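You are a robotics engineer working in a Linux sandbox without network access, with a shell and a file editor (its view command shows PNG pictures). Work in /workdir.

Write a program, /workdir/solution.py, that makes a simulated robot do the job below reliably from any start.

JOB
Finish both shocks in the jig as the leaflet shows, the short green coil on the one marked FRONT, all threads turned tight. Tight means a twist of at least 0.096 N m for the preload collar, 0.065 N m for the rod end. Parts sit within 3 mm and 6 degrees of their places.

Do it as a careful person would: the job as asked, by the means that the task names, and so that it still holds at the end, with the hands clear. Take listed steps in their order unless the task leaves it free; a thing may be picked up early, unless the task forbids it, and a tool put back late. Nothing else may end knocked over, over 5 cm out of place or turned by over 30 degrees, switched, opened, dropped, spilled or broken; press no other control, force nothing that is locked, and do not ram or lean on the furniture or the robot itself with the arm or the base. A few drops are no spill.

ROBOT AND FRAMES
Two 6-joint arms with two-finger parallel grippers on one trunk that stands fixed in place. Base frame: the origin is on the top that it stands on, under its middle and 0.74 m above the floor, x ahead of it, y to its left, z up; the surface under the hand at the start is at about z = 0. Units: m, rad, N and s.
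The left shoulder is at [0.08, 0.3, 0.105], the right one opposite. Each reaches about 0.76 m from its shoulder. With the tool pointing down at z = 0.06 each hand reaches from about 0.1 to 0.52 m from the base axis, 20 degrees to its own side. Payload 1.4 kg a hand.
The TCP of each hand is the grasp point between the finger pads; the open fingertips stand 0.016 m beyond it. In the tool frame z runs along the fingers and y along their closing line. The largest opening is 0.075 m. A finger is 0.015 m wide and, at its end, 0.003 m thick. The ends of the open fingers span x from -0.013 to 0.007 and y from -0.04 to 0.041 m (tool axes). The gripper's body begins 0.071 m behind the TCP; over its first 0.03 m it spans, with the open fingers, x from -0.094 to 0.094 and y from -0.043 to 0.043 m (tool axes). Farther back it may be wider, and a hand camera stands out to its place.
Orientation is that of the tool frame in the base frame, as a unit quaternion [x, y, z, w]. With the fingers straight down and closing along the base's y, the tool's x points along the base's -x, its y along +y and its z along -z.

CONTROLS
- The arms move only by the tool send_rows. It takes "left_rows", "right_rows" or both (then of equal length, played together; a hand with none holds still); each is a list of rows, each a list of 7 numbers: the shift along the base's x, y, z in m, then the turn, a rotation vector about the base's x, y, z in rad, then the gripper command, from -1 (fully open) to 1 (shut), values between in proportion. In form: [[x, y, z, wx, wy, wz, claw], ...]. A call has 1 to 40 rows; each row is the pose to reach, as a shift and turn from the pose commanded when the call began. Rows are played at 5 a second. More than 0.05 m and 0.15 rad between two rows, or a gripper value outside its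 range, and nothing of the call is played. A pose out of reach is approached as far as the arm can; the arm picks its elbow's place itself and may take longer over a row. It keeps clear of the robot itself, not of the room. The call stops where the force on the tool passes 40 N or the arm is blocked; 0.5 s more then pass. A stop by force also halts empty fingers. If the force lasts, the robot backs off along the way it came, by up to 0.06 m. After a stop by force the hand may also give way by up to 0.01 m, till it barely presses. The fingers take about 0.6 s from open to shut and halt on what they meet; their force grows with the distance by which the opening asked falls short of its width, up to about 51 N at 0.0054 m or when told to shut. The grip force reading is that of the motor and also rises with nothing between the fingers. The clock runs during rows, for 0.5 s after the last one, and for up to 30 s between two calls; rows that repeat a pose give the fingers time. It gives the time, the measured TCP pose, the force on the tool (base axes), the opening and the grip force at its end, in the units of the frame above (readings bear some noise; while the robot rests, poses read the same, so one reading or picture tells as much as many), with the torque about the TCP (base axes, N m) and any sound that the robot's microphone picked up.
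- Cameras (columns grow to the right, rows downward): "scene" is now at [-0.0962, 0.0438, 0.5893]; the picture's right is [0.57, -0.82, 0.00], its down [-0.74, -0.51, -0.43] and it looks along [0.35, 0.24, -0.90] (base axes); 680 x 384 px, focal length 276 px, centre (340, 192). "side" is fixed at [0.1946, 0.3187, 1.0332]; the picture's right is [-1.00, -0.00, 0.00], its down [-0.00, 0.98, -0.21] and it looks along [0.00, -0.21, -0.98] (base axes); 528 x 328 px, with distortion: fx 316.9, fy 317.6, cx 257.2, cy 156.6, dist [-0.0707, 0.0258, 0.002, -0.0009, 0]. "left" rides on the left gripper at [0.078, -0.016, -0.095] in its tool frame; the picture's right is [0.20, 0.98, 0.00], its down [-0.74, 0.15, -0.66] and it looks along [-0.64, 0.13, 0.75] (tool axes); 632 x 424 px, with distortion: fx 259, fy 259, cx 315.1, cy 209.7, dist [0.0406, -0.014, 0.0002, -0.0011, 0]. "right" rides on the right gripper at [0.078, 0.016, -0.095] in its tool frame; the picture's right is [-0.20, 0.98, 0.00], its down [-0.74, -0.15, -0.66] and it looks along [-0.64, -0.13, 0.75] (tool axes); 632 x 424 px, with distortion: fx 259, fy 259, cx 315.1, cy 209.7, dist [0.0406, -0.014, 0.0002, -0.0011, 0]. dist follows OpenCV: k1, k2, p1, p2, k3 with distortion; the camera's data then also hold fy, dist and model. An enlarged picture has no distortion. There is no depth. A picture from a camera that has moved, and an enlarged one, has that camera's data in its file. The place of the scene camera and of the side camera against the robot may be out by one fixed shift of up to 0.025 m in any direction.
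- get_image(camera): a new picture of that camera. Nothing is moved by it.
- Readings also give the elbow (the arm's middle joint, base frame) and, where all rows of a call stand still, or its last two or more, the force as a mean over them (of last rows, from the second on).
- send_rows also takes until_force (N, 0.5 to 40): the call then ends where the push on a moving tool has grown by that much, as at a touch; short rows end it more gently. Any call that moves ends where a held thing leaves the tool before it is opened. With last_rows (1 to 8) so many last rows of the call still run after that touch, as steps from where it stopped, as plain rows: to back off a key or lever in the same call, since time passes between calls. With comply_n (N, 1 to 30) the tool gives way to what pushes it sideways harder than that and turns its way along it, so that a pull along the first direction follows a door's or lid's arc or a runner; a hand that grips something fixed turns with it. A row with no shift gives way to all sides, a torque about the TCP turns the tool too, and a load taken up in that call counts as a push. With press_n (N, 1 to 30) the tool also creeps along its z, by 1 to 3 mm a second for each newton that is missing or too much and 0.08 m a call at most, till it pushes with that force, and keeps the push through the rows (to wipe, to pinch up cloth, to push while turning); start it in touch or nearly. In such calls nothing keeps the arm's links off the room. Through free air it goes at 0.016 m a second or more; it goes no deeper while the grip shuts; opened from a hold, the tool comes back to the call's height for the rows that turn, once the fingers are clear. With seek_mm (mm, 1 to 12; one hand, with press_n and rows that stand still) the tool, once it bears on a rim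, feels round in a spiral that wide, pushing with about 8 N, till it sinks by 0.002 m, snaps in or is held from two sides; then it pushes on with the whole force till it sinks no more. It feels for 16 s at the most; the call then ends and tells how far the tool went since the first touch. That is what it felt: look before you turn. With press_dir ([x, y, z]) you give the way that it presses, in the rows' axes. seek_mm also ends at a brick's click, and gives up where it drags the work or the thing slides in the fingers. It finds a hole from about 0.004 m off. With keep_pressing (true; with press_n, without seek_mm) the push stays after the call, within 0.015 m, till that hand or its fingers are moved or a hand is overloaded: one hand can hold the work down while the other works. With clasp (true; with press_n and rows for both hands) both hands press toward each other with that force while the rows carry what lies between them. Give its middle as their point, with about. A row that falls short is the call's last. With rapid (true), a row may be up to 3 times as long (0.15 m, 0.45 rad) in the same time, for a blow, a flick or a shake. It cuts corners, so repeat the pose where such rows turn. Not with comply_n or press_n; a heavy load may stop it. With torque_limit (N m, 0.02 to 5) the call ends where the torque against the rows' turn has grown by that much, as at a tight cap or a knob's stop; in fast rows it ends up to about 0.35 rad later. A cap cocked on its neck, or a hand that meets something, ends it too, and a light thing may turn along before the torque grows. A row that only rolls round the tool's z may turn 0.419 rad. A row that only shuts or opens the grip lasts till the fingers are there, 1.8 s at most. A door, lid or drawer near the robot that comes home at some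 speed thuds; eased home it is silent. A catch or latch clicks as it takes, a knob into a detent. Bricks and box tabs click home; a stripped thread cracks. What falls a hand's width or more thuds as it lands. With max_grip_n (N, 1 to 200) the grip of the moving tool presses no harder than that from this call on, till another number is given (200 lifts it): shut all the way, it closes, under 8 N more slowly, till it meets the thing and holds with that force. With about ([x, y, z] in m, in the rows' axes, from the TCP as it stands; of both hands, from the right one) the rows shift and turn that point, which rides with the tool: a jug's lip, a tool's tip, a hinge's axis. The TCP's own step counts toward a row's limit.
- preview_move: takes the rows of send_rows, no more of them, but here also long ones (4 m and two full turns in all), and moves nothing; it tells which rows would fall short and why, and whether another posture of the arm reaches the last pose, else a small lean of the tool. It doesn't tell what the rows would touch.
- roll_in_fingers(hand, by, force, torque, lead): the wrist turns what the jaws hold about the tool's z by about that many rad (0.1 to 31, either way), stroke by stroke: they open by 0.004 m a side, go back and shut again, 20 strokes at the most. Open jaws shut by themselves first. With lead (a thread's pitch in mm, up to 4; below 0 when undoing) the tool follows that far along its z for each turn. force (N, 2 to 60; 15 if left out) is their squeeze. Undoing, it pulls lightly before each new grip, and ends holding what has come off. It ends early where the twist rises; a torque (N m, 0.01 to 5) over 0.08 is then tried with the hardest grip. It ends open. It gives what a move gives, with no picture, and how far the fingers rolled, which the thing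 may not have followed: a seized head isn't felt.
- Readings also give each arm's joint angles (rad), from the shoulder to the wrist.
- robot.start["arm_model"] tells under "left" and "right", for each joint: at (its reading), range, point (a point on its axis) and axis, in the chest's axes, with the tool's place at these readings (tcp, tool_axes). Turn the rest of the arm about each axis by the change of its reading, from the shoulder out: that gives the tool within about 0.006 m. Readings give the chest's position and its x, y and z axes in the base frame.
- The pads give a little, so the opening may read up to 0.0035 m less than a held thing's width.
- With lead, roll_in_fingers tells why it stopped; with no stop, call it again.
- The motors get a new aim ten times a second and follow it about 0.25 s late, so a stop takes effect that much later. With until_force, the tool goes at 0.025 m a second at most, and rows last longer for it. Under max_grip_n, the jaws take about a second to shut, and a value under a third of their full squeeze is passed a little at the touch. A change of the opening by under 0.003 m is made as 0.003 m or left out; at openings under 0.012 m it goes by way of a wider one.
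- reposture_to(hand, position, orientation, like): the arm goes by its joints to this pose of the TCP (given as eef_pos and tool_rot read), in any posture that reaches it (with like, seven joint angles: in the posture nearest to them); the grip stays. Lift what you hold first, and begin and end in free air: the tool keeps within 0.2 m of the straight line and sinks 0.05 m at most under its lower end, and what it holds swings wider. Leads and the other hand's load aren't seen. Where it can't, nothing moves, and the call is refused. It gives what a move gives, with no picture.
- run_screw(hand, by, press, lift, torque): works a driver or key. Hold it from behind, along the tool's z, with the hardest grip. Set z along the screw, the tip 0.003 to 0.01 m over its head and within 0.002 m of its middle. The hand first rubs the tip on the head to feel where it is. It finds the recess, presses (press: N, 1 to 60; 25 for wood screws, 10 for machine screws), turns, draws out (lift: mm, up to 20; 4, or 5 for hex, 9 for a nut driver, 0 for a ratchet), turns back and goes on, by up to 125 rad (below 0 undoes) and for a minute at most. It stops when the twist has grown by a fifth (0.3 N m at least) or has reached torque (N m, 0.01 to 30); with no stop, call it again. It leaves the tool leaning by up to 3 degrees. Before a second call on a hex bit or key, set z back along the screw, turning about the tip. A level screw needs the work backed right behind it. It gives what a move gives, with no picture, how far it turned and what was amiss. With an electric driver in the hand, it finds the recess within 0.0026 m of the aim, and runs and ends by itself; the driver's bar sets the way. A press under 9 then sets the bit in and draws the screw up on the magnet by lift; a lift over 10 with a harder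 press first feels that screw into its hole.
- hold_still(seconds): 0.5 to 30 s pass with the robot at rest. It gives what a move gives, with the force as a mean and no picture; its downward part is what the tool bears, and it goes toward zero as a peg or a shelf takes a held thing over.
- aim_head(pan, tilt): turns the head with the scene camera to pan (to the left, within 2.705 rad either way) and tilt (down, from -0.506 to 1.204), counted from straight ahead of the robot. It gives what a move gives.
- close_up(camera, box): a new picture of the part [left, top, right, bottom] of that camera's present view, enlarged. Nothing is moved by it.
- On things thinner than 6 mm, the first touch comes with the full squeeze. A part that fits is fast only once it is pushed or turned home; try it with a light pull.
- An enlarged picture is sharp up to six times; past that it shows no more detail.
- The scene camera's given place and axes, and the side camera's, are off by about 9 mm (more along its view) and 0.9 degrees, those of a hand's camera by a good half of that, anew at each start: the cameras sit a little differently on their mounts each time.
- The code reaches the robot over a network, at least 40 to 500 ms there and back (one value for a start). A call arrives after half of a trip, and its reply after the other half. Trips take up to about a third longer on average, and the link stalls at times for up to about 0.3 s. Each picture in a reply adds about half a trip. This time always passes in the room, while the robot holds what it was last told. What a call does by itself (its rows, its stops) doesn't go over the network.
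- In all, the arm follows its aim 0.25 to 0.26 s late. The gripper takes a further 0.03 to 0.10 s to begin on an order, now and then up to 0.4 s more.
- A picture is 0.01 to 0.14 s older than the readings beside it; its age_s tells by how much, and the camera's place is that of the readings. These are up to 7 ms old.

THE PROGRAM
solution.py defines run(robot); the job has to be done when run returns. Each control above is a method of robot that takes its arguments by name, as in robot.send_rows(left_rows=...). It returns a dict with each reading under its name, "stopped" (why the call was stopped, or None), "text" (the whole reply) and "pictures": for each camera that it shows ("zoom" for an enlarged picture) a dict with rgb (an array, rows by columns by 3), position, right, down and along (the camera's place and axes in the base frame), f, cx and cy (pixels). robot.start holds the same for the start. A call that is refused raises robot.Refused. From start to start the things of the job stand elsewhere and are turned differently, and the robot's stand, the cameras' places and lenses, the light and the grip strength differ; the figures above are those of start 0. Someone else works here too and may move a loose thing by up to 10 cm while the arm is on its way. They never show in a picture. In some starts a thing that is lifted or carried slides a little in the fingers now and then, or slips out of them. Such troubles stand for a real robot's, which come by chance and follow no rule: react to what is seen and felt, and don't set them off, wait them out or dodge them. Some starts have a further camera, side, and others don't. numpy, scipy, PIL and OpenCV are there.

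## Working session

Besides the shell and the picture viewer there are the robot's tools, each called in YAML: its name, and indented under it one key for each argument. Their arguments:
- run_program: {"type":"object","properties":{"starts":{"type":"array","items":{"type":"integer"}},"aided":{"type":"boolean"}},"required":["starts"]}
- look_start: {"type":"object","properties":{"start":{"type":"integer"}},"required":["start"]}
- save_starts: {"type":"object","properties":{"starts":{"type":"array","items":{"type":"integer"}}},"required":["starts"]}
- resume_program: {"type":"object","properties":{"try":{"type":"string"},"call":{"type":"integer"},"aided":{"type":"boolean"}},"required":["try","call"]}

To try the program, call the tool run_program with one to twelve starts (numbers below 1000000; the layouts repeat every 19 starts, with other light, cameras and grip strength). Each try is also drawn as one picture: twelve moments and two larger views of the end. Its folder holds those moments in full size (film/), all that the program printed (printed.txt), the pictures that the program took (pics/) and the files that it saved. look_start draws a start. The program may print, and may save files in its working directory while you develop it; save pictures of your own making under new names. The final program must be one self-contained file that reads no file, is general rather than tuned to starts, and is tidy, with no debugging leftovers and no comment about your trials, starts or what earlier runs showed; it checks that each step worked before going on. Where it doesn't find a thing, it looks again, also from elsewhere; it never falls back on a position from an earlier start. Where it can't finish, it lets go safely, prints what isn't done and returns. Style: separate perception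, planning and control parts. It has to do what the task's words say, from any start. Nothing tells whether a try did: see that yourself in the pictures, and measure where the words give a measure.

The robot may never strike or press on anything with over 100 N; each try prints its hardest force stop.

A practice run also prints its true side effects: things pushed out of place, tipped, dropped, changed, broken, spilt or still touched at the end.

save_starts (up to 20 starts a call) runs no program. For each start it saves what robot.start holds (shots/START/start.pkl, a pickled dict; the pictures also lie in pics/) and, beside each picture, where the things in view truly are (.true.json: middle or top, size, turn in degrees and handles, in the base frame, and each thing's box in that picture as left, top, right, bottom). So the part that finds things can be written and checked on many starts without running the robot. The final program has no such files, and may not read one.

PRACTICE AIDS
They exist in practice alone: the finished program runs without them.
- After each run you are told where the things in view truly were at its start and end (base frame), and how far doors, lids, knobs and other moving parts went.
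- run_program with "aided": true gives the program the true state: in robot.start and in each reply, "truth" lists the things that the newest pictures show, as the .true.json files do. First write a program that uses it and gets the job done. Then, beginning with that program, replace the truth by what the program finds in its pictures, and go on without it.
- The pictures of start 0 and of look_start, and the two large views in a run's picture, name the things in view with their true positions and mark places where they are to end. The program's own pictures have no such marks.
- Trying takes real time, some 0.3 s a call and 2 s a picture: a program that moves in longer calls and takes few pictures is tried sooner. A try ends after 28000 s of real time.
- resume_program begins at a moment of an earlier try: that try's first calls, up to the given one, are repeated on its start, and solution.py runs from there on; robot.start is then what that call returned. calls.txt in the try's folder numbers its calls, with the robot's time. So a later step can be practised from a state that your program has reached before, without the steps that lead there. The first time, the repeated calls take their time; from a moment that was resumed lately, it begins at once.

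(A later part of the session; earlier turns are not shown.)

```bash
cd /workdir && sed -n 1,420p src/i_job.py
```

```text
# =============================================================================
# Control: moving about and looking
# =============================================================================

SWEEP = [  # outward azimuth, the three pitch joints and the opening of the fingers
    (0.35, -0.3, 1.5, 1.68, MAX_GAP), (-0.25, -0.3, 1.5, 1.68, 0.074), (-0.85, -0.3, 1.5, 1.68, MAX_GAP),
    (-1.4, -0.3, 1.5, 1.68, MAX_GAP), (-1.0, -0.2, 1.1, 1.68, MAX_GAP), (-0.55, -0.2, 1.1, 1.68, MAX_GAP),
    (-0.1, -0.2, 1.1, 1.68, 0.06), (0.35, -0.2, 1.1, 1.68, 0.045)]
SEATED = {COLLAR: 1.5 * MM, GREEN_COIL: 5 * MM, ORANGE_COIL: 5 * MM, CUP: 4 * MM, ROD_END: 1.8 * MM}
FINGERS_IN_VIEW = MM * np.array([(x, y, z) for x, z in ((7, 25), (0, -35)) for y in (-50, 50)])


class Workplace:
    """Both arms in the scene: moves them round what is known, and keeps that up to date."""

    def __init__(self, robot):
        self.robot = robot
        self.arms = [Arm(robot, side) for side in ("left", "right")]
        self.calibration = Calibration([arm.model for arm in self.arms])
        self.scene = Scene(self.calibration)
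        self.planner = Planner(self.scene, self.arms)
        self.snapshots = []

    def drive(self, arm, joints):
        if np.abs(joints - arm.joints).max() > 0.03:
            space = self.planner.space(arm, max(arm.gap, arm.opening), arm.held, other_parked=False)
            arm.travel(space.route(arm.joints, joints))

    def park(self, arm):
        self.drive(arm, self.planner.parked(arm))

    def go(self, arm, pose):
        try:
            joints = arm.solve(pose)
            self.park(self.planner.other(arm))
            self.drive(arm, joints)
        except Setback:
            self.planner.mishaps.append(pose)
            raise

    def visit(self, target, arms, earlier, ignore=None):
        """Bring the camera of one of the arms to a view of the target; gives that arm, or None."""
        views = {arm: self.planner.vantage(arm, target, earlier, ignore) for arm in arms}
        arm = max(arms, key=lambda each: views[each][0])
        score, joints = views[arm]
        with contextlib.suppress(Setback):
            if score > -np.inf:
                self.park(self.planner.other(arm))
                arm.opening = MAX_GAP
                self.drive(arm, joints)
                return arm
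        return None

    def snapshot(self, arm):
        """A wide view, and the bodies of the robot that it may show."""
        other, view = self.planner.other(arm), arm.look()
        robot = limbs(other.kinematics, other.joints) + limbs(arm.kinematics, arm.joints)[:3]
        self.snapshots.append((arm, arm.motors, view, robot))
        return view, robot

    def survey(self):
        """Look over the table: find the jig, learn the arms' errors, and map the parts and what is in the way."""
        scene = self.scene
        for arm in self.arms:
            arm.travel([self.planner.parked(arm)])
        if not any(self.sweep(offset) for offset in (0, -0.3, -0.15)):
            raise Setback("the jig was not found")
        for arm in self.arms:
            for visits in range(9):
                earlier = [motors for model, motors, *_ in self.calibration.sightings if model is arm.model]
                if (visits < 4 or len(earlier) < 8) and self.visit(transform(scene.jig, 0.05 * Z), [arm], earlier):
                    self.add_sighting(*self.sight_jig(arm, scene.jig))
        views = [view.moved(arm.model.camera(motors) @ inverse(view.pose)) for arm, motors, view, _ in self.snapshots]
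        scene.furniture = [Obstacle(pose @ make_pose(-0.02 * Z), (*half, 0.02), doubt=3 * MM)
                           for pose, half in find_sheets(views, scene.jig)]
        self.search(scene.jig[:3, 3], 0.3, 22)
        masks = [covered(view, [each.points() for each in scene.bodies() + robot], 3) for *_, view, robot in self.snapshots]
        scene.clutter = [Clutter(*layer) for layer in find_clutter([view for *_, view, _ in self.snapshots], masks)]
        scene.floor, scene.limits[0] = -1, 0.62

    def sweep(self, offset):
        """Swing each arm over the table, well above it, and take pictures; tells whether the jig was found."""
        sightings = []
        for arm in self.arms:
            finger_views, outward = [], np.sign(arm.kinematics.base[1])
            for azimuth, *pitches, opening in SWEEP:
                arm.opening = opening
                self.drive(arm, np.r_[outward * (azimuth + offset), pitches, 0, 0])
                fit = find_jig(self.snapshot(arm)[0])
                if fit.support > 0.5:
                    sightings.append(self.sight_jig(arm, fit.pose))
                if opening < MAX_GAP:
                    finger_views.append((arm.look(transform(arm.pose, FINGERS_IN_VIEW)), arm.gap))
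            self.calibration.add_fingers(arm.model, fit_fingers(finger_views, arm.model.nominal_mount))
            self.park(arm)
        for sighting in sorted(sightings, key=lambda each: -each[-1].support * each[-1].count):
            self.add_sighting(*sighting)
        return self.scene.jig is not None

    @staticmethod
    def sight_jig(arm, pose):
        view = arm.look(transform(pose, cube(0.07 * Z, np.array([0.04, 0.09, 0.085]))))
        return arm.model, arm.motors, view.pose, find_jig(view)

    def add_sighting(self, model, motors, camera, fit):
        off = np.zeros(6) if self.scene.jig is None else difference(fit.pose, self.scene.jig)
        if fit.support > 0.6 and fit.count > 80 and norm(off[:3]) < 0.08 and norm(off[3:]) < 0.4:
            self.calibration.add_jig(model, motors, camera, fit)

    def search(self, centre, spread, looks):
        """Look for the missing parts from one place after another, first within about spread of the centre."""
        scene, coverage = self.scene, Coverage(centre, spread, self.scene.screens())
        earlier, hints = [], []
        for attempt in range(2 * looks):
            if not scene.missing() or len(earlier) == looks:
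                break
            hints = [hint for hint in hints if hint.kind in scene.missing() and hint.kind is not CUP]
            target = hints.pop().centre if hints and attempt % 2 else coverage.next_target()
            arm = self.visit(target, self.arms, earlier)
            if arm:
                earlier.append(arm.joints)
                view, robot = self.snapshot(arm)
                coverage.mark(view, covered(view, [each.points() for each in scene.bodies() + robot], 10))
                for kind in scene.missing():
                    hints += self.examine(arm, view, kind, scene.screens() + robot)

    def examine(self, arm, view, kind, screens):
        """Look closely at what may be parts of this kind, and note those that are; gives the doubtful ones."""
        scene, doubtful = self.scene, []
        for guess, *_ in guess_parts(view, kind, screens):
            if kind in scene.missing() and scene.is_new(kind, guess) and norm(guess[:3, 3] - view.eye) < SIGHT:
                close_up = arm.look(surroundings(kind, guess, (25 if kind is ROD_END else 18) * MM))
                fits = list(recognise(close_up, kind, screens, placed(JIG, scene.jig)))
                doubtful += [] if fits else [Part(kind, guess)]
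                for fit in fits:
                    if scene.is_new(kind, fit.pose):
                        scene.add(kind, fit.pose)
        return doubtful

    def take_bearing(self, arm):
        """Look at the jig to learn where the hand truly is; tells whether it was made out."""
        jig = self.scene.jig
        view = arm.look(transform(jig, cube(0.075 * Z, np.array([0.025, 0.07, 0.075]))))
        shape, covers = JIG + self.scene.mounted_shape(COLLAR), placed(self.scene.mounted_shape(*COILS, CUP, ROD_END), jig)
        covers += placed(arm.held.kind.shape, arm.pose @ arm.held.pose) if arm.held else []
        fit = best_fit(fit_shape([view], shape, jig, belief(3 * MM, 0.015), covers, reaches)
                       for reaches in ((10, 6, 3, 3), (28, 18, 10, 6, 3, 3)))
        if fit.support < 0.4 or fit.count < 40:
            return False
        self.calibration.add_jig(arm.model, arm.motors, view.pose, fit)
        return True

    def inspect(self, arm, kind, starts, doubt, on_table=False):
        """The pose of a part that should have about one of these poses; None if it is not made out."""
        view = arm.look(surroundings(kind, starts[0], (16 if on_table else 12) * MM))
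        others = placed(JIG + self.scene.mounted_shape(*{COLLAR, CUP} - {kind}), self.scene.jig)
        fit = fit_part(view, kind, starts, doubt, 0.15, others)
        if on_table:
            fit = either_way_up(view, kind, fit, others)
        if on_table and fit.support < 0.7:
            found = recognise(view, kind, self.scene.screens(), others)
            fit = best_fit([fit, *(each for each in found if self.scene.is_new(kind, each.pose))])
        if kind in COILS and fit.pose[:3, 2] @ starts[0][:3, 2] < 0:
            fit.pose = end_for_end(kind, fit.pose)
        return fit.pose if fit.support > 0.55 and fit.count > 30 else None

    def check_hold(self, arm):
        """See how the part sits in the fingers now; tells whether it was made out."""
        if arm.gap < 5 * MM:
            raise Setback("the fingers are empty")
        kind, pose = arm.held.kind, arm.pose @ arm.held.pose
        tilted = [moved(pose, turn=angle * arm.pose[:3, 1], about=transform(arm.pose, 10 * MM * Z))
                  for angle in (-0.6, -0.3, 0.3, 0.6)]
        for starts, doubt in ([pose], 2 * MM), ([*nearby(pose), *tilted], 5 * MM):
            seen = self.inspect(arm, kind, starts, doubt)
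            if seen is not None:
                arm.held.pose = inverse(arm.pose) @ seen
                return True
        return False

    def measure(self, kind, shock):
        """How far above its seat a mounted part is, as seen from up to three places; None if it isn't seen."""
        seat, earlier = self.scene.on_axis(shock, shock.seats[kind]), []
        starts = seat @ spun(np.arange(6 if kind is ROD_END else 1) * np.pi / 6)
        heights = []
        for _ in range(3):
            arm = self.visit(transform(self.scene.jig @ shock.frame, 0.06 * Z), self.arms, earlier, shock)
            if arm:
                earlier.append(arm.joints)
                self.take_bearing(arm)
                seen = self.inspect(arm, kind, starts, np.array([0.7, 0.7, 4]) * MM)
                heights += [] if seen is None else [seen[2, 3] - seat[2, 3]]
                if heights and abs(heights[-1]) < SEATED[kind]:
                    break
        return min(heights, key=abs, default=None)


def surroundings(kind, pose, margin):
    """Points that lie about that margin outside a part."""
    return np.vstack(np.vstack(hulls(placed(kind.shape, pose)))[:, None] + margin * np.r_[np.eye(3), -np.eye(3)])


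def nearby(pose):
    return [pose] + [moved(pose, side * 6 * MM * way) for way in (X, Y, Z) for side in (-1, 1)]


# =============================================================================
# Control: threading a part on and screwing it down
# =============================================================================


class Threading:
    """Lowers the held part onto a shock, and feels for the way on."""

    def __init__(self, place, arm, shock, heading):
        self.place, self.arm, self.shock, self.heading = place, arm, shock, heading
        self.part = arm.held
        self.mouth = shock.tip if self.part.kind in (CUP, ROD_END) else shock.body_top + 2 * MM

    def tool(self, height, aside=0 * X):
        goal = moved(self.place.scene.on_axis(self.shock, height), aside, self.heading * Z)
        return goal @ inverse(square_hold(self.part.pose))

    @property
    def level(self):
        return (self.arm.pose @ self.part.pose)[2, 3]

    def wriggle(self, top, bottom, radius, rows, aside=0 * X):
        """Go down in a spiral that widens to the radius and closes again."""
        radii = radius * np.minimum(np.linspace(0.3, 1.3, rows), np.linspace(4, 0, rows)).clip(0, 1)
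        self.arm.follow([self.tool(height, aside + size * AROUND[3 * i % len(AROUND)])
                         for i, (height, size) in enumerate(zip(np.linspace(top, bottom, rows), radii))])

    def aim(self):
        self.place.take_bearing(self.arm)
        if not self.place.check_hold(self.arm):
            self.give_up("can't be made out in the fingers")

    def give_up(self, reason):
        self.arm.pick.direct = False
        raise Setback(f"the {self.part.kind.name} {reason}")

    def touch(self, aside):
        """Lower the part onto the mouth, and tell the level at which it stays."""
        if self.level < self.mouth + 4 * MM:
            self.arm.rise(self.mouth + 7 * MM - self.level)
        self.arm.settle(self.tool(self.mouth + 5 * MM, aside))
        self.arm.line(self.tool(self.mouth - 7 * MM, aside), step=2 * MM)
        return self.level

    def is_on(self, rim):
        """A rod end sinks from its rim by about 3 mm onto the tip; beside the shaft it sinks further, onto the cup."""
        if self.part.kind is not ROD_END:
            return self.level < self.mouth - 4 * MM
        aside = (self.arm.pose @ self.part.pose - self.place.scene.on_axis(self.shock, 0))[:2, 3]
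        return 1.5 * MM < rim - self.level < 4.2 * MM and norm(aside) < 4.5 * MM

    def find_the_way_on(self):
        sideways = 2 * MM * rotation(self.heading * Z) @ Y
        for aside in (0 * X, *2.5 * MM * AROUND[[8, 0, 4, 12]]):
            self.arm.settle(self.tool(self.mouth + 7 * MM), 2 * MM, 2)
            self.aim()
            rim = max(self.touch(aside + side * sideways) for side in ((1, -1) if self.part.kind is ROD_END else (0,)))
            for radius in (3 * MM, 5.5 * MM):
                if not self.is_on(rim):
                    self.wriggle(self.mouth - 7 * MM, self.mouth - 10 * MM, radius, 24, aside)
                if self.is_on(rim):
                    return
            self.arm.rise(self.mouth + 7 * MM - self.level)
        self.give_up("does not go on")

    def run(self):
        arm, kind, above = self.arm, self.part.kind, self.shock.tip + 14 * MM
        self.place.go(arm, self.tool(above))
        self.aim()
        arm.line(self.tool(above - 4 * MM))
        try:
            self.find_the_way_on()
            self.wriggle(self.level, release_height(kind, self.shock), 0.7 * MM, 12)
            self.place.scene.mounted[self.shock].append(kind)
            arm.release()
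        finally:
            arm.rise(above - self.level)


class Screwing:
    """Screws a mounted part down stroke by stroke, until it bears well more than the twist that is asked.

    A collar has to bear it from the start of a stroke, so that a hand that meets something is not mistaken for it.
    """

    TIGHT = 0.2

    def __init__(self, place, kind, shock, plan):
        self.place, self.kind, self.shock, self.plan, self.arm = place, kind, shock, plan, plan.arm
        self.opening = 2 * kind.radius + 10 * MM
        self.force, self.least_gap, self.turns = (45, 24 * MM, 4) if kind is COLLAR else (35, 5 * MM, 6)

    def poses(self, headings):
        return self.place.planner.turning_poses(self.shock, self.plan.height, self.plan.pitch, headings)

    def way_in(self):
        return self.place.planner.way_in(self.shock, self.plan.height, self.plan.pitch, [self.plan.entry])[0]

    @property
    def heading(self):
        middle = self.plan.headings.mean()
        return middle + difference(self.arm.pose, self.poses([middle])[0])[5]

    def turn(self, heading, step=0.135, **options):
        self.arm.follow(self.poses(np.linspace(self.heading, heading, 2 + int(abs(heading - self.heading) / step))[1:]),
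                        **options)

    def bears_twist(self):
        """Turn on slowly by a little, and tell whether the part stands against that."""
        with contextlib.suppress(Setback):
            self.turn(self.heading - 5 * DEG, 1.5 * DEG)
        return self.arm.moment[2] > self.TIGHT and self.arm.gap > self.least_gap

    def stroke(self):
        """Grip the part and turn it by one stroke; tells whether it came tight."""
        arm = self.arm
        arm.grip(0, self.force)
        if arm.gap < self.least_gap:
            raise Setback(f"the {self.kind.name} is not on its thread")
        with contextlib.suppress(Setback):
            self.turn(self.plan.headings[-1], torque_limit=0.25)
            if arm.moment[2] < self.TIGHT:
                return False
        return self.bears_twist()

    def run(self):
        arm, plan = self.arm, self.plan
        arm.opening = self.opening
        self.place.go(arm, self.way_in()[0])
        self.place.take_bearing(arm)
        arm.settle(self.way_in()[0], 2 * MM, 2)
        arm.line(*self.way_in()[1:])
        try:
            for stroke in range(int(2 * np.pi * (self.turns + 2) / plan.sweep) + 1):
                self.turn(plan.headings[0])
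                if stroke % 5 == 0:
                    self.place.take_bearing(arm)
                    arm.settle(self.poses(plan.headings[:1])[0], 1.2 * MM, 2)
                if self.stroke() and (self.kind is ROD_END or plan.headings[0] - self.heading < 40 * DEG):
                    return
                arm.grip(self.opening)
            raise Setback(f"the {self.kind.name} does not come tight")
        finally:
            arm.grip(self.opening)
            self.turn(plan.entry)
            arm.line(*self.way_in()[::-1])


# =============================================================================
# Control: the steps of the job
# =============================================================================

GRIP_FORCES = {COLLAR: 30, GREEN_COIL: 20, ORANGE_COIL: 20, CUP: 35, ROD_END: 45}
STEPS = [(list(shock.seats)[step], shock) for step in range(4) for shock in SHOCKS]


class Job(Workplace):
    def __init__(self, robot):
        super().__init__(robot)
        self.done = []
        self.lost_at = None

    def take(self, pick):
        """Take a loose part as planned and lift it, unless it turns out to lie otherwise than was thought."""
        arm, kind, tool, seen = pick.arm, pick.part.kind, pick.tool, pick.pose
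        centre = pick.part.centre
        arm.opening = pick.opening
        self.go(arm, moved(tool, pick.lift * Z))
        self.scene.parts.remove(pick.part)
        self.lost_at = centre
        for lift in (pick.lift, pick.lift - 8 * MM, 12 * MM):
            arm.settle(moved(tool, lift * Z), 2 * MM, 2)
            seen = self.inspect(arm, kind, nearby(seen)[:5 if lift == pick.lift else 1], 5 * MM, on_table=True)
            if seen is None:
                raise Setback(f"the {kind.name} is not where it was")
            shift, turn = Part(kind, seen).centre - centre, swing(pick.pose[:3, 2], seen[:3, 2])
            if norm(shift * (1, 1, 0.5)) > 12 * MM or norm(turn) > 0.2:
                self.scene.add(kind, seen)
                arm.rise(pick.lift - lift)
                return
            tool = moved(pick.tool, shift, turn, centre)
        arm.settle(tool)
        arm.held, arm.pick = Part(kind, inverse(arm.pose) @ seen), pick
        arm.grip(0, GRIP_FORCES[kind])
        self.lost_at = None
        arm.line(moved(tool, HOVER * Z), step=7 * MM)
        self.check_hold(arm)

    def set_down(self, arm, shock):
        """Put the held part on a free place of the table, where it can be taken again for the shock."""
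        tool, kind = self.planner.relay(arm, shock), arm.held.kind
        self.go(arm, moved(tool, HOVER * Z))
        self.check_hold(arm)
        tool = moved(tool, -lowest_point(kind, tool @ arm.held.pose) * Z)
        arm.settle(moved(tool, 6 * MM * Z), 2 * MM, 2)
        arm.line(moved(tool, -2 * MM * Z), step=3 * MM)
        part = Part(kind, arm.pose @ arm.held.pose)
        self.scene.add(kind, moved(resting_pose(kind, part.pose, 1), part.centre * (1, 1, 0)))
        arm.release()
        arm.rise(lift_over(part, tool))

    def set_upright(self, arm):
        """Stand the held ring on its rim, and tip it towards its lower face; tells whether there was room."""
        tool = self.planner.righting(arm)
        if tool is None:
            return False
        self.go(arm, moved(tool, HOVER * Z))
        arm.settle(moved(tool, 6 * MM * Z), 2 * MM, 2)
        arm.line(moved(tool, -2 * MM * Z), step=3 * MM)
        axis = (tool @ arm.held.pose)[:3, 2]
        arm.held, arm.opening, self.lost_at = None, arm.gap + 12 * MM, tool[:3, 3]
        arm.line(moved(tool, -25 * MM * (axis[2] < 0.3) * axis * (1, 1, 0)), step=13 * MM)
        arm.rise(HOVER)
```

```bash
cd /workdir && sed -n 420,541p src/i_job.py && cat src/f_plan.py
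```

```text
        arm.rise(HOVER)
        return True

    def fetch(self, kind, shock):
        """Take the part of this kind that suits the shock best, or else a part that is in the way."""
        def best_pick(slack=0.0):
            picks = [self.planner.pick(part, shock, slack) for part in self.scene.loose(kind)]
            return max(filter(None, picks), key=lambda each: each.score, default=None)

        pick = best_pick() or self.planner.blocker(shock, best_pick) or best_pick(3 * MM) or best_pick(7 * MM)
        if pick is None:
            self.lost_at = self.scene.loose(kind)[0].centre
            self.scene.parts = [part for part in self.scene.parts if part.kind is not kind]
            raise Setback(f"there is no way to take the {kind.name}")
        self.take(pick)

    def tighten(self, kind, shock):
        """Screw the part tight, or take away a loose part that is in the way; tells whether it is tight."""
        def roomy():
            return getattr(self.planner.strokes(kind, shock), "sweep", 0) > 55 * DEG

        pick = None if roomy() else self.planner.blocker(shock, roomy)
        plan = self.planner.strokes(kind, shock)
        if pick:
            self.take(pick)
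        elif plan:
            Screwing(self, kind, shock, plan).run()
        else:
            raise Failure(f"there is no room to turn the {kind.name}")
        return pick is None

    def advance(self, kind, shock):
        """Do whatever comes next for this step; tells whether the part should now be in its place."""
        scene, wanted = self.scene, kind not in self.scene.mounted[shock]
        arm = next((each for each in self.arms if each.held), None)
        if arm:
            usable = wanted and arm.held.kind is kind and arm.pick.direct
            score, heading = self.planner.mounting(arm, kind, arm.held.pose, shock) if usable else (-1, None)
            if score > 0:
                Threading(self, arm, shock, heading).run()
            elif not (arm.pick.part.is_overturned and self.set_upright(arm)):
                self.set_down(arm, shock)
        elif self.lost_at is not None:
            centre, self.lost_at = self.lost_at, None
            self.search(centre, 0.12, 8)
        elif wanted and not scene.loose(kind):
            self.search(scene.jig[:3, 3], 0.4, 30)
            if not scene.loose(kind):
                raise Failure(f"no {kind.name} was found")
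        elif wanted:
            self.fetch(kind, shock)
        else:
            return kind not in (COLLAR, ROD_END) or self.tighten(kind, shock)
        return False

    def confirm(self, kind, shock):
        """Tells whether the part is seen in its place; if it isn't on the shock at all, it counts as lost."""
        height = self.measure(kind, shock)
        if height is None:
            self.scene.mounted[shock].remove(kind)
            self.lost_at = self.scene.on_axis(shock, 0)[:3, 3]
        return height is not None and abs(height) < SEATED[kind]

    def recover(self):
        """After a setback: note where it came, and lift the hands clear."""
        for arm in self.arms:
            self.planner.mishaps.append(arm.pose)
            if arm.held:
                arm.grip(0)
                if arm.gap < 5 * MM:
                    self.lost_at = arm.pose[:3, 3]
                    arm.release()
            if self.planner.space(arm, arm.gap, arm.held).clearance(arm.joints[None])[0] < 15 * MM or arm.pose[2, 3] < 0.1:
                arm.rise(30 * MM)

    def complete(self, kind, shock):
        troubled, setbacks = False, []
        for _ in range(40):
            try:
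                if troubled:
                    self.recover()
                    if kind in self.scene.mounted[shock]:
                        self.confirm(kind, shock)
                    troubled = False
                if self.advance(kind, shock) and self.confirm(kind, shock):
                    return
            except Setback as setback:
                setbacks.append(str(setback))
                if setbacks.count(str(setback)) > 7:
                    raise
                print(f"{shock.name} {kind.name}: {setback}; trying again")
                troubled = True
        raise Failure(f"the {kind.name} could not be fitted")

    def assemble(self):
        self.survey()
        for step in STEPS:
            self.complete(*step)
            self.done.append(step)

    def withdraw(self):
        """Set down whatever is still held, and take the hands clear."""
        for arm in sorted(self.arms, key=lambda each: each.held is None) * 2:
            try:
                if arm.held:
                    self.set_down(arm, FRONT)
                self.park(arm)
            except Setback:
                with contextlib.suppress(Setback):
                    self.recover()


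def run(robot):
    job = Job(robot)
    try:
        job.assemble()
    except (Failure, Setback) as trouble:
        print(f"Stopped: {trouble}.")
    finally:
        job.withdraw()
    left = [f"{shock.name} {kind.name}" for kind, shock in STEPS if (kind, shock) not in job.done]
    print(f"Not done: {', '.join(left)}." if left else "Both shocks are finished.")

# =============================================================================
# Planning: clearance and free paths
# =============================================================================


class Setback(Exception):
    """A step did not work out; it may be tried again."""


class Failure(Exception):
    """The job can't be finished."""


class Obstacle:
    """A box, or with two half sizes a cylinder about its z axis. Its doubt is how far off it may be."""

    def __init__(self, pose, half, owner=None, doubt=0.0):
        self.pose, self.half, self.owner, self.doubt = pose, np.array(half, float), owner, doubt

    def distance(self, points):
        local = np.abs((points - self.pose[:3, 3]) @ self.pose[:3, :3])
        if len(self.half) == 2:
            local = np.stack([np.hypot(local[..., 0], local[..., 1]), local[..., 2]], -1)
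        beyond = local - self.half
        return np.sqrt((np.maximum(beyond, 0) ** 2).sum(-1)) + np.minimum(beyond.max(-1), 0) - self.doubt

    def points(self):
        """Points that fill it."""
        local = np.array(list(itertools.product(np.linspace(-1, 1, 5), repeat=3)))
        if len(self.half) == 2:
            local[:, :2] = unit(local[:, :2])
        return transform(self.pose, local * self.half[[0, -2, -1]])


class Clutter(Obstacle):
    """Whatever stands on the marked cells of the table's map, up to a height."""

    def __init__(self, cells, height):
        low, high = MAP_CORNER[:2] + MM * np.percentile(np.argwhere(cells), (0, 100), axis=0)
        super().__init__(make_pose((*(low + high) / 2, 0)), (*(high - low) / 2, height))
        self.aside = np.uint8(cv2.distanceTransform(np.uint8(~cells), cv2.DIST_L2, 5).clip(0, 255))

    def distance(self, points):
        cells = np.clip(((points - MAP_CORNER)[..., :2] / MM).round().astype(int), 0, np.subtract(MAP_SIZE, 1))
        return np.hypot(MM * self.aside[cells[..., 0], cells[..., 1]], np.maximum(points[..., 2] - self.half[2], 0))


def upright(frame, half, bottom, top, owner=None, doubt=0.0):
    """An obstacle along the z axis of frame; half is a radius, or the half sizes in x and y."""
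    return Obstacle(frame @ make_pose((0, 0, (bottom + top) / 2)), np.r_[half, (top - bottom) / 2], owner, doubt)


def beam(start, end, radius):
    return upright(make_pose(start, swing(Z + 1e-6 * X, end - start)), radius, -radius, norm(end - start) + radius)


def pedestal(kinematics):
    """The room round an arm's foot that the robot keeps its hands out of."""
    foot = make_pose(kinematics.base * (1, 1, 0))
    return [upright(foot, 0.066, 0, 0.12), upright(moved(foot, -0.02 * X), (0.05, 0.114), 0, 0.056)]


def limbs(kinematics, q):
    """An arm as obstacles, from its foot to its hand."""
    tool, joints, _ = kinematics.links(q)
    links = [beam(joints[i + 1], joints[i + 2], radius) for i, radius in enumerate(LINK_RADII)]
    return [*pedestal(kinematics), *links, upright(tool, (0.11, 0.05), -0.19, FINGERTIP)]


def finger_balls():
    """Balls (x, y, z, radius) that fill one finger, with y counted from its pad."""
    balls = []
    for z, back in ((14.5, -6), (11, -9), (7, -13), (2, -17), (-4, -23), (-11, -29), (-20, -37), (-31, -47),
                    (-44, -66), (-58, -102)):
        inner, outer = (np.interp(-z, -FINGER_SECTIONS[:, 0], FINGER_SECTIONS[:, k]) for k in (3, 4))
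        radius = (outer - inner) / 2
        for x in np.linspace(back + radius, 7 - radius, min(6, int((7 - back) / radius / 1.5))):
            balls.append((x, inner + radius, z, radius))
    return MM * np.array(balls)


FINGER_BALLS = finger_balls()
BODY_BALLS = MM * np.array(
    [(x, y, -82, 13) for x in (-82, -58, -33, -9) for y in (-32, -16, 0, 16, 32)]
    + [(-44, 0, z, 34) for z in (-110, -135, -160)] + [(-82, 0, -104, 19)]
    + [(x, 0, -127, 14) for x in (0, 20, 40, 60)] + [(93, y, -117, 20) for y in (-16, 16)])
LINK_RADII = (0.05, 0.06, 0.045)


def hand_balls(gap):
    finger = FINGER_BALLS + (0, gap / 2, 0, 0)
    return np.vstack([finger, finger * (1, -1, 1, 1), BODY_BALLS])


def part_balls(kind, pose):
    """Balls along the wall of a part that has this pose."""
    radius = 4 * MM
    angles = np.arange(8) * np.pi / 4
    centres = [((kind.radius - radius) * np.cos(a), (kind.radius - radius) * np.sin(a), z) for a in angles
               for z in np.linspace(radius, kind.height - radius, 1 + int(kind.height / (13 * MM)))]
    return np.c_[transform(pose, centres), np.full(len(centres), radius)]


class Space:
    """The room that one arm has among the obstacles, with its hand made of the given balls."""

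    def __init__(self, kinematics, obstacles, balls, floor):
        self.kinematics, self.obstacles, self.balls = kinematics, obstacles, balls
        self.barred_to_hand = [*pedestal(kinematics), upright(ORIGIN, 2, -2, floor)]

    def body(self, q):
        """The balls of the hand and then of the links, as centres for a stack of joint angles and radii."""
        tool, joints, axes = self.kinematics.links(q)
        hand = self.balls[:, :3] @ tool[:, :3, :3].transpose(0, 2, 1) + tool[:, None, :3, 3]
        links = [np.linspace(joints[:, i + 1], joints[:, i + 2], 5, axis=1)[:, 1:] for i in range(3)]
        motor = joints[:, 4:5] - 0.065 * axes[:, 4:5]
        return np.concatenate([hand, *links, motor], axis=1), np.r_[self.balls[:, 3], np.repeat(LINK_RADII, 4), 0.053]

    def clearance(self, q):
        """The least distance to anything, up to 5 cm, for each of a stack of joint angles."""
        points, radii = self.body(q)
        hand, links = np.split(points, [len(self.balls)], axis=1)
        upper_arm = np.linalg.norm(hand[:, -len(BODY_BALLS):, None] - links[:, None, :4], axis=-1).min(-1) - 0.035
        above_table = points[..., 2] - radii
        above_table[:, :len(self.balls)] *= np.where(self.balls[:, 2] > 0, 5, 1)  # fingertips may come close
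        least = np.min([above_table.min(1),
                        *((each.distance(hand) - self.balls[:, 3]).min(1) for each in self.barred_to_hand),
                        (upper_arm - BODY_BALLS[:, 3]).min(1), np.full(len(q), 0.05)], axis=0)
        for obstacle in self.obstacles:
            extent = np.abs(obstacle.pose[:3, :3]) @ obstacle.half[[0, -2, -1]] + obstacle.doubt
            reach = extent + (radii + np.maximum(least, 0)[:, None])[..., None]
            rows, columns = np.nonzero((np.abs(points - obstacle.pose[:3, 3]) < reach).all(-1))
            np.minimum.at(least, rows, obstacle.distance(points[rows, columns]) - radii[columns])
        return least

    def is_free(self, corners, allowed):
        path = np.vstack([np.linspace(a, b, 2 + int(np.abs(b - a).max() / 0.03)) for a, b in zip(corners, corners[1:])])
        return all((self.clearance(part) >= allowed(part)).all() for part in (path[::5], path))

    def route(self, start, goal, wanted=22 * MM):
        """The corners of a free path in joint space; near its ends it may be as tight as they are."""
        at_ends = self.clearance(np.array([start, goal])) - 2 * MM

        def allowed(path):
            away = np.abs(path[:, None] - (start, goal)).max(-1)
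            return np.minimum((at_ends + 0.04 * away).min(1), wanted)

        if self.is_free([start, goal], allowed):
            return [goal]
        random = np.random.default_rng(0)
        for scatter in (0.1, 0.3, 0.6):
            routes = []
            for _ in range(60):
                shares = [(0, 1), (0,), (1,), (0.5,), (0, 0.5, 1)][random.integers(5)]
                lift = random.uniform(0, 0.25 + scatter, 3) * (-0.5, -0.8, 0.5)
                corners = [start + share * (goal - start) + np.r_[0, lift, 0, 0]
                           + random.normal(0, scatter * (1 if share == 0.5 else 0.3), 6) for share in shares]
                corners = np.clip(corners, self.kinematics.lower + 0.1, self.kinematics.upper - 0.1)
                if self.kinematics.margin(corners).min() > 0:
                    routes.append(np.array([start, *corners, goal]))
            for corners in sorted(routes, key=lambda c: np.linalg.norm(np.diff(c, axis=0), axis=1).sum()):
                if self.is_free(corners, allowed):
                    return list(corners[1:])
            wanted *= 0.7
        raise Setback("no free path")
```

```bash
cd /workdir && cat src/g_task.py
```

```text
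# =============================================================================
# Planning: what is known of the scene, and the choice of grips and places
# =============================================================================

HOVER = 35 * MM
SIGHT = 0.45
HEADINGS = np.arange(-180, 180, 10) * DEG
PARKED = np.array([0.15, -0.5, 1.65, 1.4, 0, 0])


class Part:
    """A loose part; while it is held, its pose is given in the tool's frame."""

    def __init__(self, kind, pose):
        self.kind, self.pose = kind, pose

    @property
    def centre(self):
        return transform(self.pose, self.kind.height / 2 * Z)

    @property
    def is_overturned(self):
        return self.kind in RINGS and self.pose[2, 2] < 0.7


class Scene:
    """Where everything is believed to be."""

    def __init__(self, calibration):
        self.calibration = calibration
        self.parts, self.furniture, self.clutter = [], [], []
        self.limits = np.array([0.45, 0.5, 0.5])  # how far the arms may go ahead, to the left and to the right
        self.floor = 0.14  # the hands stay above this while the table is unknown
        self.mounted = {shock: [] for shock in SHOCKS}

    @property
    def jig(self):
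        return self.calibration.jig

    def missing(self):
        """The kinds of which more are needed than are known."""
        needed = [kind for shock in SHOCKS for kind in shock.seats if kind not in self.mounted[shock]]
        return [kind for kind in dict.fromkeys(needed) if needed.count(kind) > len(self.loose(kind))]

    def add(self, kind, pose):
        """Note a loose part; if it seems sunk into the table, that is the arm's error."""
        self.parts.append(Part(kind, moved(pose, max(0, -lowest_point(kind, pose)) * Z)))
        self.limits[1:] = np.maximum(self.limits[1:], 0.08 + self.parts[-1].centre[1] * np.array([1, -1]))

    def loose(self, kind):
        return [part for part in self.parts if part.kind is kind]

    def on_axis(self, shock, height):
        return self.jig @ shock.frame @ make_pose(height * Z)

    def mounted_shape(self, *kinds):
        """The mounted parts of these kinds, in the jig's frame."""
        return [solid for shock in SHOCKS for kind in self.mounted[shock] if kind in kinds
                for solid in placed(kind.shape, shock.frame @ make_pose(shock.seats[kind] * Z))]

    def obstacles(self):
        walls = [Obstacle(make_pose((limit + 1) * way), (1, 1, 1)) for limit, way in zip(self.limits, (X, Y, -Y))]
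        return self.bodies() + self.clutter + walls

    def bodies(self):
        """The things whose shapes are known."""
        parts = [upright(each.pose, each.kind.radius, 0, each.kind.height, each, 0.1 * each.kind.height)
                 for each in self.parts]
        return self.fixtures() + self.furniture + parts

    def screens(self):
        """What surely hides the table, and may bear something that looks like a part."""
        return self.fixtures() + [Obstacle(each.pose, each.half - (0.04, 0.01, 0)) for each in self.furniture]

    def is_new(self, kind, pose):
        return all(norm(Part(kind, pose).centre - each.centre) > 22 * MM for each in self.loose(kind))

    def fixtures(self):
        """The robot's mast, and the jig with all that is on it."""
        found = [upright(make_pose((-0.02, 0, 0)), 0.07, 0, 0.7)]
        if self.jig is not None:
            found += [upright(self.jig, (0.024, 0.072), 0, 0.024), upright(self.jig, (0.012, 0.09), 0, 0.006)]
            for shock in SHOCKS:
                frame = self.on_axis(shock, 0)
                found += [upright(frame @ KNOB_FRAME, 0.009, 0.0315, 0.0385), upright(frame @ KNOB_FRAME, 0.002, 0, 0.032),
                          upright(frame, 0.01, 0, shock.body_top + 0.008, shock),
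                          upright(frame, 0.002, 0, shock.tip, shock)]
                found += [upright(frame, kind.radius, 0, shock.seats[kind] + kind.height, shock)
                          for kind in self.mounted[shock]]
        return found


def grip_poses(frames, pitch, reach):
    """Tool poses that grip at the origin of each frame, across its z axis, with the tips reach below it."""
    axes = frames[:, :3, :3] @ hand_axes(0, pitch)
    sine, cosine = -unit(axes[:, 2, ::2]).T
    x = (1 + 5 * sine) * MM
    z = FINGERTIP - (reach - np.maximum((7 * MM - x) * sine, (-5 * MM - x) * sine)) / np.maximum(cosine, 0.6)
    poses = frames.copy()
    poses[:, :3, :3] = axes
    poses[:, :3, 3] -= axes[:, :, 0] * x[:, None] + axes[:, :, 2] * z[:, None]
    return poses


def grip_places(part):
    """Where the part can be gripped, as (its pose, frame, spins, pitches, width, merit); angles in degrees.

    Only a grip with the merit 0 is good enough to mount the part with.
    """
    kind, pose = part.kind, part.pose
    around, from_above = np.arange(0, 360, 10), np.arange(-30, 51, 10)
    if kind is ROD_END:
        across, flat = np.r_[-140:-45:8, 52:145:8], np.pi / 2 * X * -np.sign(pose[2, 1])
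        return [(pose, make_pose(EYE_HEIGHT * Z), (-90, 90), across, 14 * MM, 0),
                (pose, make_pose(6 * MM * Z), (-115, -90, -65, 65, 90, 115), across, 13 * MM, -0.3),
                (pose, make_pose(17 * MM * Z, flat), (-115, -65, 65, 115), from_above, 22 * MM, -0.6),
                (pose, make_pose(14 * MM * Z, flat), (0, 180), from_above, 28 * MM, -0.5)]
    if kind in COILS:
        return [(end, make_pose(height * Z), around, np.arange(-90, 91, 10), 26 * MM, 0)
                for end in (pose, end_for_end(kind, pose)) if end[2, 2] > -0.7
                for height in (kind.height / 2, kind.height - 17 * MM)]
    rim = make_pose((5.5 if kind is COLLAR else 6.3) * MM * Z)
    places = [(pose, rim, around, from_above, 2 * kind.radius, 0)]
    if part.is_overturned:
        places += [(pose, rim, around, (-90, -70, 70, 90), 2 * kind.radius, -0.1)]
        places += [(pose, rim @ make_pose(turn=np.pi * X), around, (pitch,), 2 * kind.radius, (pitch - 47) / 10)
                   for pitch in (-20, 0, 20, 38, 45)]
    return places


def grips(part, skewed):
    """Ways to take the part from above, as (tool poses, the part's pose, opening, merit).

    Skewed grips are off centre, lean sideways and open less, to get at a part in a tight spot.
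    """
    skews = [make_pose(shift * MM * X, lean * DEG * X) for shift in (-3, 0, 3) for lean in (-18, -9, 0, 9, 18)]
    skews = make_pose(12 * MM * Z) @ np.array(skews if skewed else [ORIGIN]) @ make_pose(-12 * MM * Z)
    reach = (3.2 if part.kind is ROD_END else 10 if part.kind in COILS else 4) * MM
    for pose, frame, spins, pitches, width, merit in grip_places(part):
        frames = pose @ frame @ spun(np.multiply(spins, DEG))
        for pitch in pitches:
            tools = np.vstack(grip_poses(frames, pitch * DEG, reach)[:, None] @ skews)
            tools = tools[(tools[:, 2, 2] < -0.55) & (np.abs(tools[:, 2, 1]) < 0.55)]
            if len(tools):
                yield tools, pose, width + (6 if skewed else 9) * MM, merit - skewed


def lift_over(part, tools):
    """How far the tool has to rise from a grip for the fingertips to be well above the part."""
    top = part.centre[2] + abs(part.pose[2, 2]) * part.kind.height / 2 + norm(part.pose[:2, 2]) * part.kind.radius
    return max(HOVER, top + FINGERTIP + 10 * MM - np.min(tools[..., 2, 3]))


def square_hold(hold):
    """The held part's frame, spun about its own axis so that its y axis follows the closing line."""
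    x = unit(np.cross(Y, hold[:3, 2]))
    return make_pose(hold[:3, 3], np.c_[x, np.cross(hold[:3, 2], x), hold[:3, 2]])


def release_height(kind, shock):
    return shock.tip - 75 * MM if kind is COLLAR else shock.seats[kind]


def resting_pose(kind, pose, share):
    """The part, turned by a share of the way from pose to how it would rest, on the table at the origin."""
    axis = pose[:3, 2]
    if abs(axis[2]) > 0.7:
        turn = swing(axis, np.sign(axis[2]) * Z)
    elif kind is ROD_END:
        turn = swing(np.sign(pose[2, 1]) * pose[:3, 1], Z + 0.14 * unit(axis * (1, 1, 0)))
    else:
        turn = swing(axis, axis * (1, 1, 0))
    rest = make_pose(turn=rotation(share * turn) @ pose[:3, :3]) @ make_pose(-kind.height / 2 * Z)
    return moved(rest, -lowest_point(kind, rest) * Z)


class Pick:
    """A planned grip on a part, and whether the part can be mounted without setting it down again."""

    def __init__(self, score, arm, part, pose, tool, opening, direct):
        self.score, self.arm, self.part, self.pose = score, arm, part, pose
        self.tool, self.opening, self.direct = tool, opening, direct
        self.lift = lift_over(part, tool)


class Strokes:
    """A plan for turning a part: the grip, the heading to come in by and the headings of a stroke."""

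    def __init__(self, arm, height, pitch, entry, headings):
        self.arm, self.height, self.pitch, self.entry, self.headings = arm, height, pitch, entry, headings
        self.sweep = headings[0] - headings[-1]


class Planner:
    """Chooses arms, grips and places by the room that they leave."""

    def __init__(self, scene, arms):
        self.scene, self.arms = scene, arms
        self.random = np.random.default_rng(0)
        self.mishaps = []

    @staticmethod
    def parked(arm):
        return PARKED * (np.sign(arm.kinematics.base[1]), 1, 1, 1, 1, 1)

    def other(self, arm):
        return self.arms[1 - self.arms.index(arm)]

    def space(self, arm, gap, held=None, ignore=None, other_parked=True):
        other = self.other(arm)
        obstacles = [each for each in self.scene.obstacles() if ignore is None or each.owner is not ignore]
        obstacles += limbs(other.kinematics, self.parked(other) if other_parked else other.joints)
        balls = hand_balls(gap) if held is None else np.vstack([part_balls(held.kind, held.pose), hand_balls(gap)])
        return Space(arm.kinematics, obstacles, balls, self.scene.floor)

    def rate(self, arm, space, paths, slack=0.0):
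        """Scores from 0 to 3 for tool poses stacked by path and station; negative where a path is barred."""
        joints = arm.kinematics.joints(paths)
        margin = arm.margin(joints).min(1)
        scores = np.full(len(paths), -9.0)
        usable = margin > 0.04
        if usable.any():
            room = space.clearance(joints[usable].reshape(-1, 6)).reshape(usable.sum(), -1).min(1) + slack
            scores[usable] = np.where(room < 0, room, 1.7 * ramp(room, 0, 6 * MM) + 0.3 * ramp(room, 0, 20 * MM)
                                      + np.sqrt(ramp(margin[usable], 0.04, 0.6)))
        for pose in self.mishaps:
            alike = (np.abs(paths - pose)[..., :3, :] < (0.3, 0.3, 0.3, 0.04)).all((2, 3)).any(1)
            scores[alike & (scores > 0)] *= 0.7
        return scores

    def openness(self, arm, target, eyes, ignore=None):
        """How well each of the eyes sees the target: 1 or more if freely, below 0 if something is in the way."""
        other, along = self.other(arm), np.geomspace(0.1, 1, 12)[:, None, None] * (eyes - target)
        bodies = self.scene.bodies() + limbs(other.kinematics, self.parked(other))
        room = np.min([each.distance(target + along) for each in bodies if ignore is None or each.owner is not ignore], axis=0)
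        return (room / np.minimum(0.4 * np.linalg.norm(along, axis=-1), 0.03)).min(0)

    def vantage(self, arm, target, earlier, ignore):
        """A score and joint angles for a close, steep and open view of the target, unlike the earlier angles."""
        q = self.random.uniform((-1.9, -0.9, 0.5, 0.3, -0.8, -1.7), (1.9, 1, 2.3, 1.75, 0.8, 1.7), (20000, 6))
        cameras = arm.kinematics.pose(q) @ arm.model.mount
        sights = cameras[:, :3, 3] - target
        right, down, ahead = -np.einsum("ni,nij->jn", sights, cameras[:, :3, :3])
        framed = (np.abs(right) < 0.35 * ahead) & (np.abs(down + 0.47 * ahead) < 0.12 * ahead) & (arm.margin(q) > 0.08)
        q, sights = q[framed], sights[framed]
        if not len(q):
            return -np.inf, None
        openness = self.openness(arm, target, target + sights, ignore)
        novelty = np.min([np.linalg.norm(q - each, axis=1) for each in earlier] + [np.full(len(q), 1.5)], axis=0)
        clearance = self.space(arm, MAX_GAP).clearance(q)
        scores = (3 * ramp(openness, -1, 1) + novelty + ramp(unit(sights)[:, 2], 0.4, 0.85) + 10 * clearance
                  - 8 * np.abs(np.linalg.norm(sights, axis=1) - 0.25) - 0.07 * np.abs(q - arm.joints).sum(1))
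        scores[(clearance < 0.028) | (openness < -0.5)] = -np.inf
        return scores.max(), q[scores.argmax()]

    def mounting(self, arm, kind, hold, shock):
        """The best score and heading for lowering a part that is held like this onto the shock."""
        heights = np.linspace(shock.tip + 14 * MM, release_height(kind, shock), 3)
        stations = np.array([self.scene.on_axis(shock, height) for height in heights])
        paths = stations @ spun(HEADINGS)[:, None] @ inverse(square_hold(hold))
        scores = self.rate(arm, self.space(arm, 2 * kind.radius + 12 * MM), paths)
        scores = np.where(scores < 0, scores, scores * (0.9 + 0.1 * np.cos(HEADINGS)))
        return scores.max(), HEADINGS[scores.argmax()]

    def pick(self, part, shock, slack=0.0):
        """The best way to take the part with the shock in mind, or None; slack is taken off the safety margins."""
        picks = self.picks(part, shock, {})
        if all(pick.score < 1.2 for pick in picks):
            picks += self.picks(part, shock, {}, skewed=True, slack=slack)
        return max(picks, key=lambda pick: pick.score, default=None)

    def picks(self, part, shock, mountings, only_direct=False, skewed=False, slack=0.0):
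        picks = []
        for (tools, pose, opening, merit), arm in itertools.product(grips(part, skewed), self.arms):
            hold = inverse(tools[0]) @ pose
            key = arm, merit, *np.round(hold[::2, 2], 2), round(hold[:3, 3] @ hold[:3, 2] / (6 * MM))
            if key not in mountings:
                fit_to_mount = merit == 0 and part.kind in shock.seats
                mountings[key] = self.mounting(arm, part.kind, hold, shock)[0] if fit_to_mount else 0
            direct = mountings[key] > 2
            if direct or not only_direct:
                paths = np.stack([make_pose(lift * Z) @ tools for lift in (0, lift_over(part, tools))], axis=1)
                scores = self.rate(arm, self.space(arm, opening, ignore=part), paths, slack)
                tools, scores = tools[scores > 0], scores[scores > 0] + merit + 0.5 * direct * mountings[key]
                if len(tools):
                    scores -= np.abs(tools[:, 2, 1]) + 0.9 * (np.arcsin(tools[:, 2, 0]) + 0.25) ** 2
                    eyes = (tools @ arm.model.mount)[:, :3, 3]
                    scores -= ramp(self.openness(arm, part.centre, eyes, part), 0.3, -0.3)
                    scores -= ramp(np.abs(unit(eyes - part.centre) @ pose[:3, 2]), 0.87, 0.96) * (part.kind in COILS)
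                    picks.append(Pick(scores.max(), arm, part, pose, tools[scores.argmax()], opening, direct))
        return picks

    def free_spots(self, room, from_jig):
        """Places on the table between the arms with at least that much room, the roomiest first."""
        grid = np.array(list(itertools.product(np.arange(0.09, 0.37, 0.015), np.arange(-0.39, 0.4, 0.015), [0.005])))
        obstacles = self.scene.obstacles() + [upright(make_pose(arm.kinematics.base), 0.11, -1, 1) for arm in self.arms]
        free = np.minimum(np.min([each.distance(grid) for each in obstacles], axis=0), room + 0.04)
        worth = np.where(free > room, 1 + free - 0.05 * np.linalg.norm(grid - 0.2 * X, axis=1), 0)
        worth[np.linalg.norm(grid - self.scene.jig[:3, 3], axis=1) < from_jig] = 0
        while worth.max() > 0:
            spot = grid[worth.argmax()]
            worth[np.linalg.norm(grid - spot, axis=1) < 0.05] = 0
            yield spot * (1, 1, 0)

    def relay(self, arm, shock):
        """The tool pose with which to set the held part down, to take it again for the shock."""
        kind, mountings, best, best_score = arm.held.kind, {}, None, -1
        space = self.space(arm, arm.gap + 12 * MM)
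        for least, share in itertools.product((1.5, 0), (1, 0.5, 0)):
            resting = resting_pose(kind, arm.pick.tool @ arm.held.pose, share)
            standing = abs(resting[2, 2]) > 0.7
            room = max(kind.radius, 0 if standing else kind.height / 2) + 18 * MM
            for spot in itertools.islice(self.free_spots(room, 0.2 if standing and kind in COILS else 0), 12):
                tools = make_pose(spot) @ spun(HEADINGS[::2]) @ resting @ inverse(arm.held.pose)
                scores = self.rate(arm, space, np.stack([make_pose(up * Z) @ tools for up in (3 * MM, HOVER)], axis=1))
                for i in np.argsort(-scores)[:min((scores > least).sum(), 1 if standing else len(tools))]:
                    picks = self.picks(Part(kind, tools[i] @ arm.held.pose), shock, mountings, only_direct=True)
                    score = scores[i] / 3 + max((pick.score for pick in picks), default=0)
                    if score > best_score:
                        best, best_score = tools[i], score
                if best_score > 5:
                    break
            if best is not None:
                return best
        raise Setback(f"no room to set the {kind.name} down")

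    def righting(self, arm):
        """The tool pose that sets the held ring down as nearly right side up as can be, or None."""
        space, grip = self.space(arm, arm.gap + 12 * MM), inverse(square_hold(arm.held.pose))
        spots = list(itertools.islice(self.free_spots(0.045, 0.1), 20))
        for tilt, side, spot in itertools.product((0, 25, 50, 90, 95, 99, 102, 106, 112), (-1, 1), spots):
            resting = make_pose(turn=side * tilt * DEG * Y)
            tools = make_pose(spot - lowest_point(arm.held.kind, resting) * Z) @ spun(HEADINGS) @ resting @ grip
            scores = self.rate(arm, space, np.stack([tools, make_pose(HOVER * Z) @ tools], axis=1))
            if scores.max() > 1.8:
                return tools[scores.argmax()]
        return None

    def turning_poses(self, shock, height, pitch, headings):
        return grip_poses(self.scene.on_axis(shock, height) @ spun(headings), pitch, 4 * MM)

    def way_in(self, shock, height, pitch, headings):
        """Tool poses, by heading and station, from above the shaft down to a grip at that height."""
        if height > shock.tip:
            stations = [(height + 22 * MM, max(pitch, 25 * DEG)), (height, pitch)]
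        else:
            stations = [(shock.tip + 15 * MM, 30 * DEG), (shock.tip - 30 * MM, 10 * DEG),
                        (shock.tip - 70 * MM, pitch), (height, pitch)]
        return np.stack([self.turning_poses(shock, *station, headings) for station in stations], axis=1)

    def strokes(self, kind, shock):
        """The plan with the longest strokes for screwing the part down; None if there is no room."""
        height = shock.seats[kind] + (6.5 * MM if kind is COLLAR else EYE_HEIGHT + 1 * MM)
        headings, plans = HEADINGS[::-1], []
        for arm, pitch in itertools.product(self.arms, np.multiply((-12, -10) if kind is COLLAR else (10, 20, 30), DEG)):
            space = self.space(arm, 40 * MM)
            free = self.rate(arm, space, self.turning_poses(shock, height, pitch, headings)[:, None]) > 1.8
            way_in = self.way_in(shock, height, pitch, headings)
            entry = self.rate(arm, space, way_in)
            for run in np.split(np.flatnonzero(free), np.flatnonzero(np.diff(np.flatnonzero(free)) > 1) + 1):
                if len(run) > 3 and entry[run].max() > 1:
                    plans.append(Strokes(arm, height, pitch, headings[run[entry[run].argmax()]], headings[run]))
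        return max(plans, key=lambda plan: plan.sweep, default=None)

    def blocker(self, shock, is_possible):
        """A pick of a loose part without which is_possible() holds, or None."""
        parts = self.scene.parts
        for part in sorted(parts, key=lambda each: -each.kind.height):
            self.scene.parts = [each for each in parts if each is not part]
            helps = is_possible()
            self.scene.parts = parts
            pick = self.pick(part, shock) if helps else None
            if pick:
                pick.direct = False
                return pick
        return None


class Coverage:
    """Places on the table, each weighted by how much it is still worth a look."""

    def __init__(self, centre, spread, screens):
        self.places = np.array(list(itertools.product(np.arange(0, 0.53, 0.025), np.arange(-0.5, 0.51, 0.025), [0.005])))
        self.weights = 1 / (1 + (np.linalg.norm((self.places - centre)[:, :2], axis=1) / spread) ** 4)
        for each in screens:
            self.weights *= each.distance(np.linspace(self.places, self.places + 0.3 * Z, 20)).min(0) > 0
        self.nearness = np.exp(-(np.linalg.norm(self.places[:, None] - self.places, axis=2) / 0.08) ** 2)

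    def next_target(self):
        """The place round which most is left to see; it counts for less from now on."""
        best = (self.nearness @ self.weights * self.weights ** 0.3).argmax()
        self.weights *= 1 - 0.6 * self.nearness[best]
        return self.places[best]

    def mark(self, view, mask):
        pixels = view.project(self.places)
        shown = view.contains(pixels, 15) & (sample(np.float32(mask), pixels[None])[0] < 0.5)
        self.weights *= 1 - 0.85 * shown * ramp(np.linalg.norm(self.places - view.eye, axis=1), SIGHT, SIGHT - 0.08)
```

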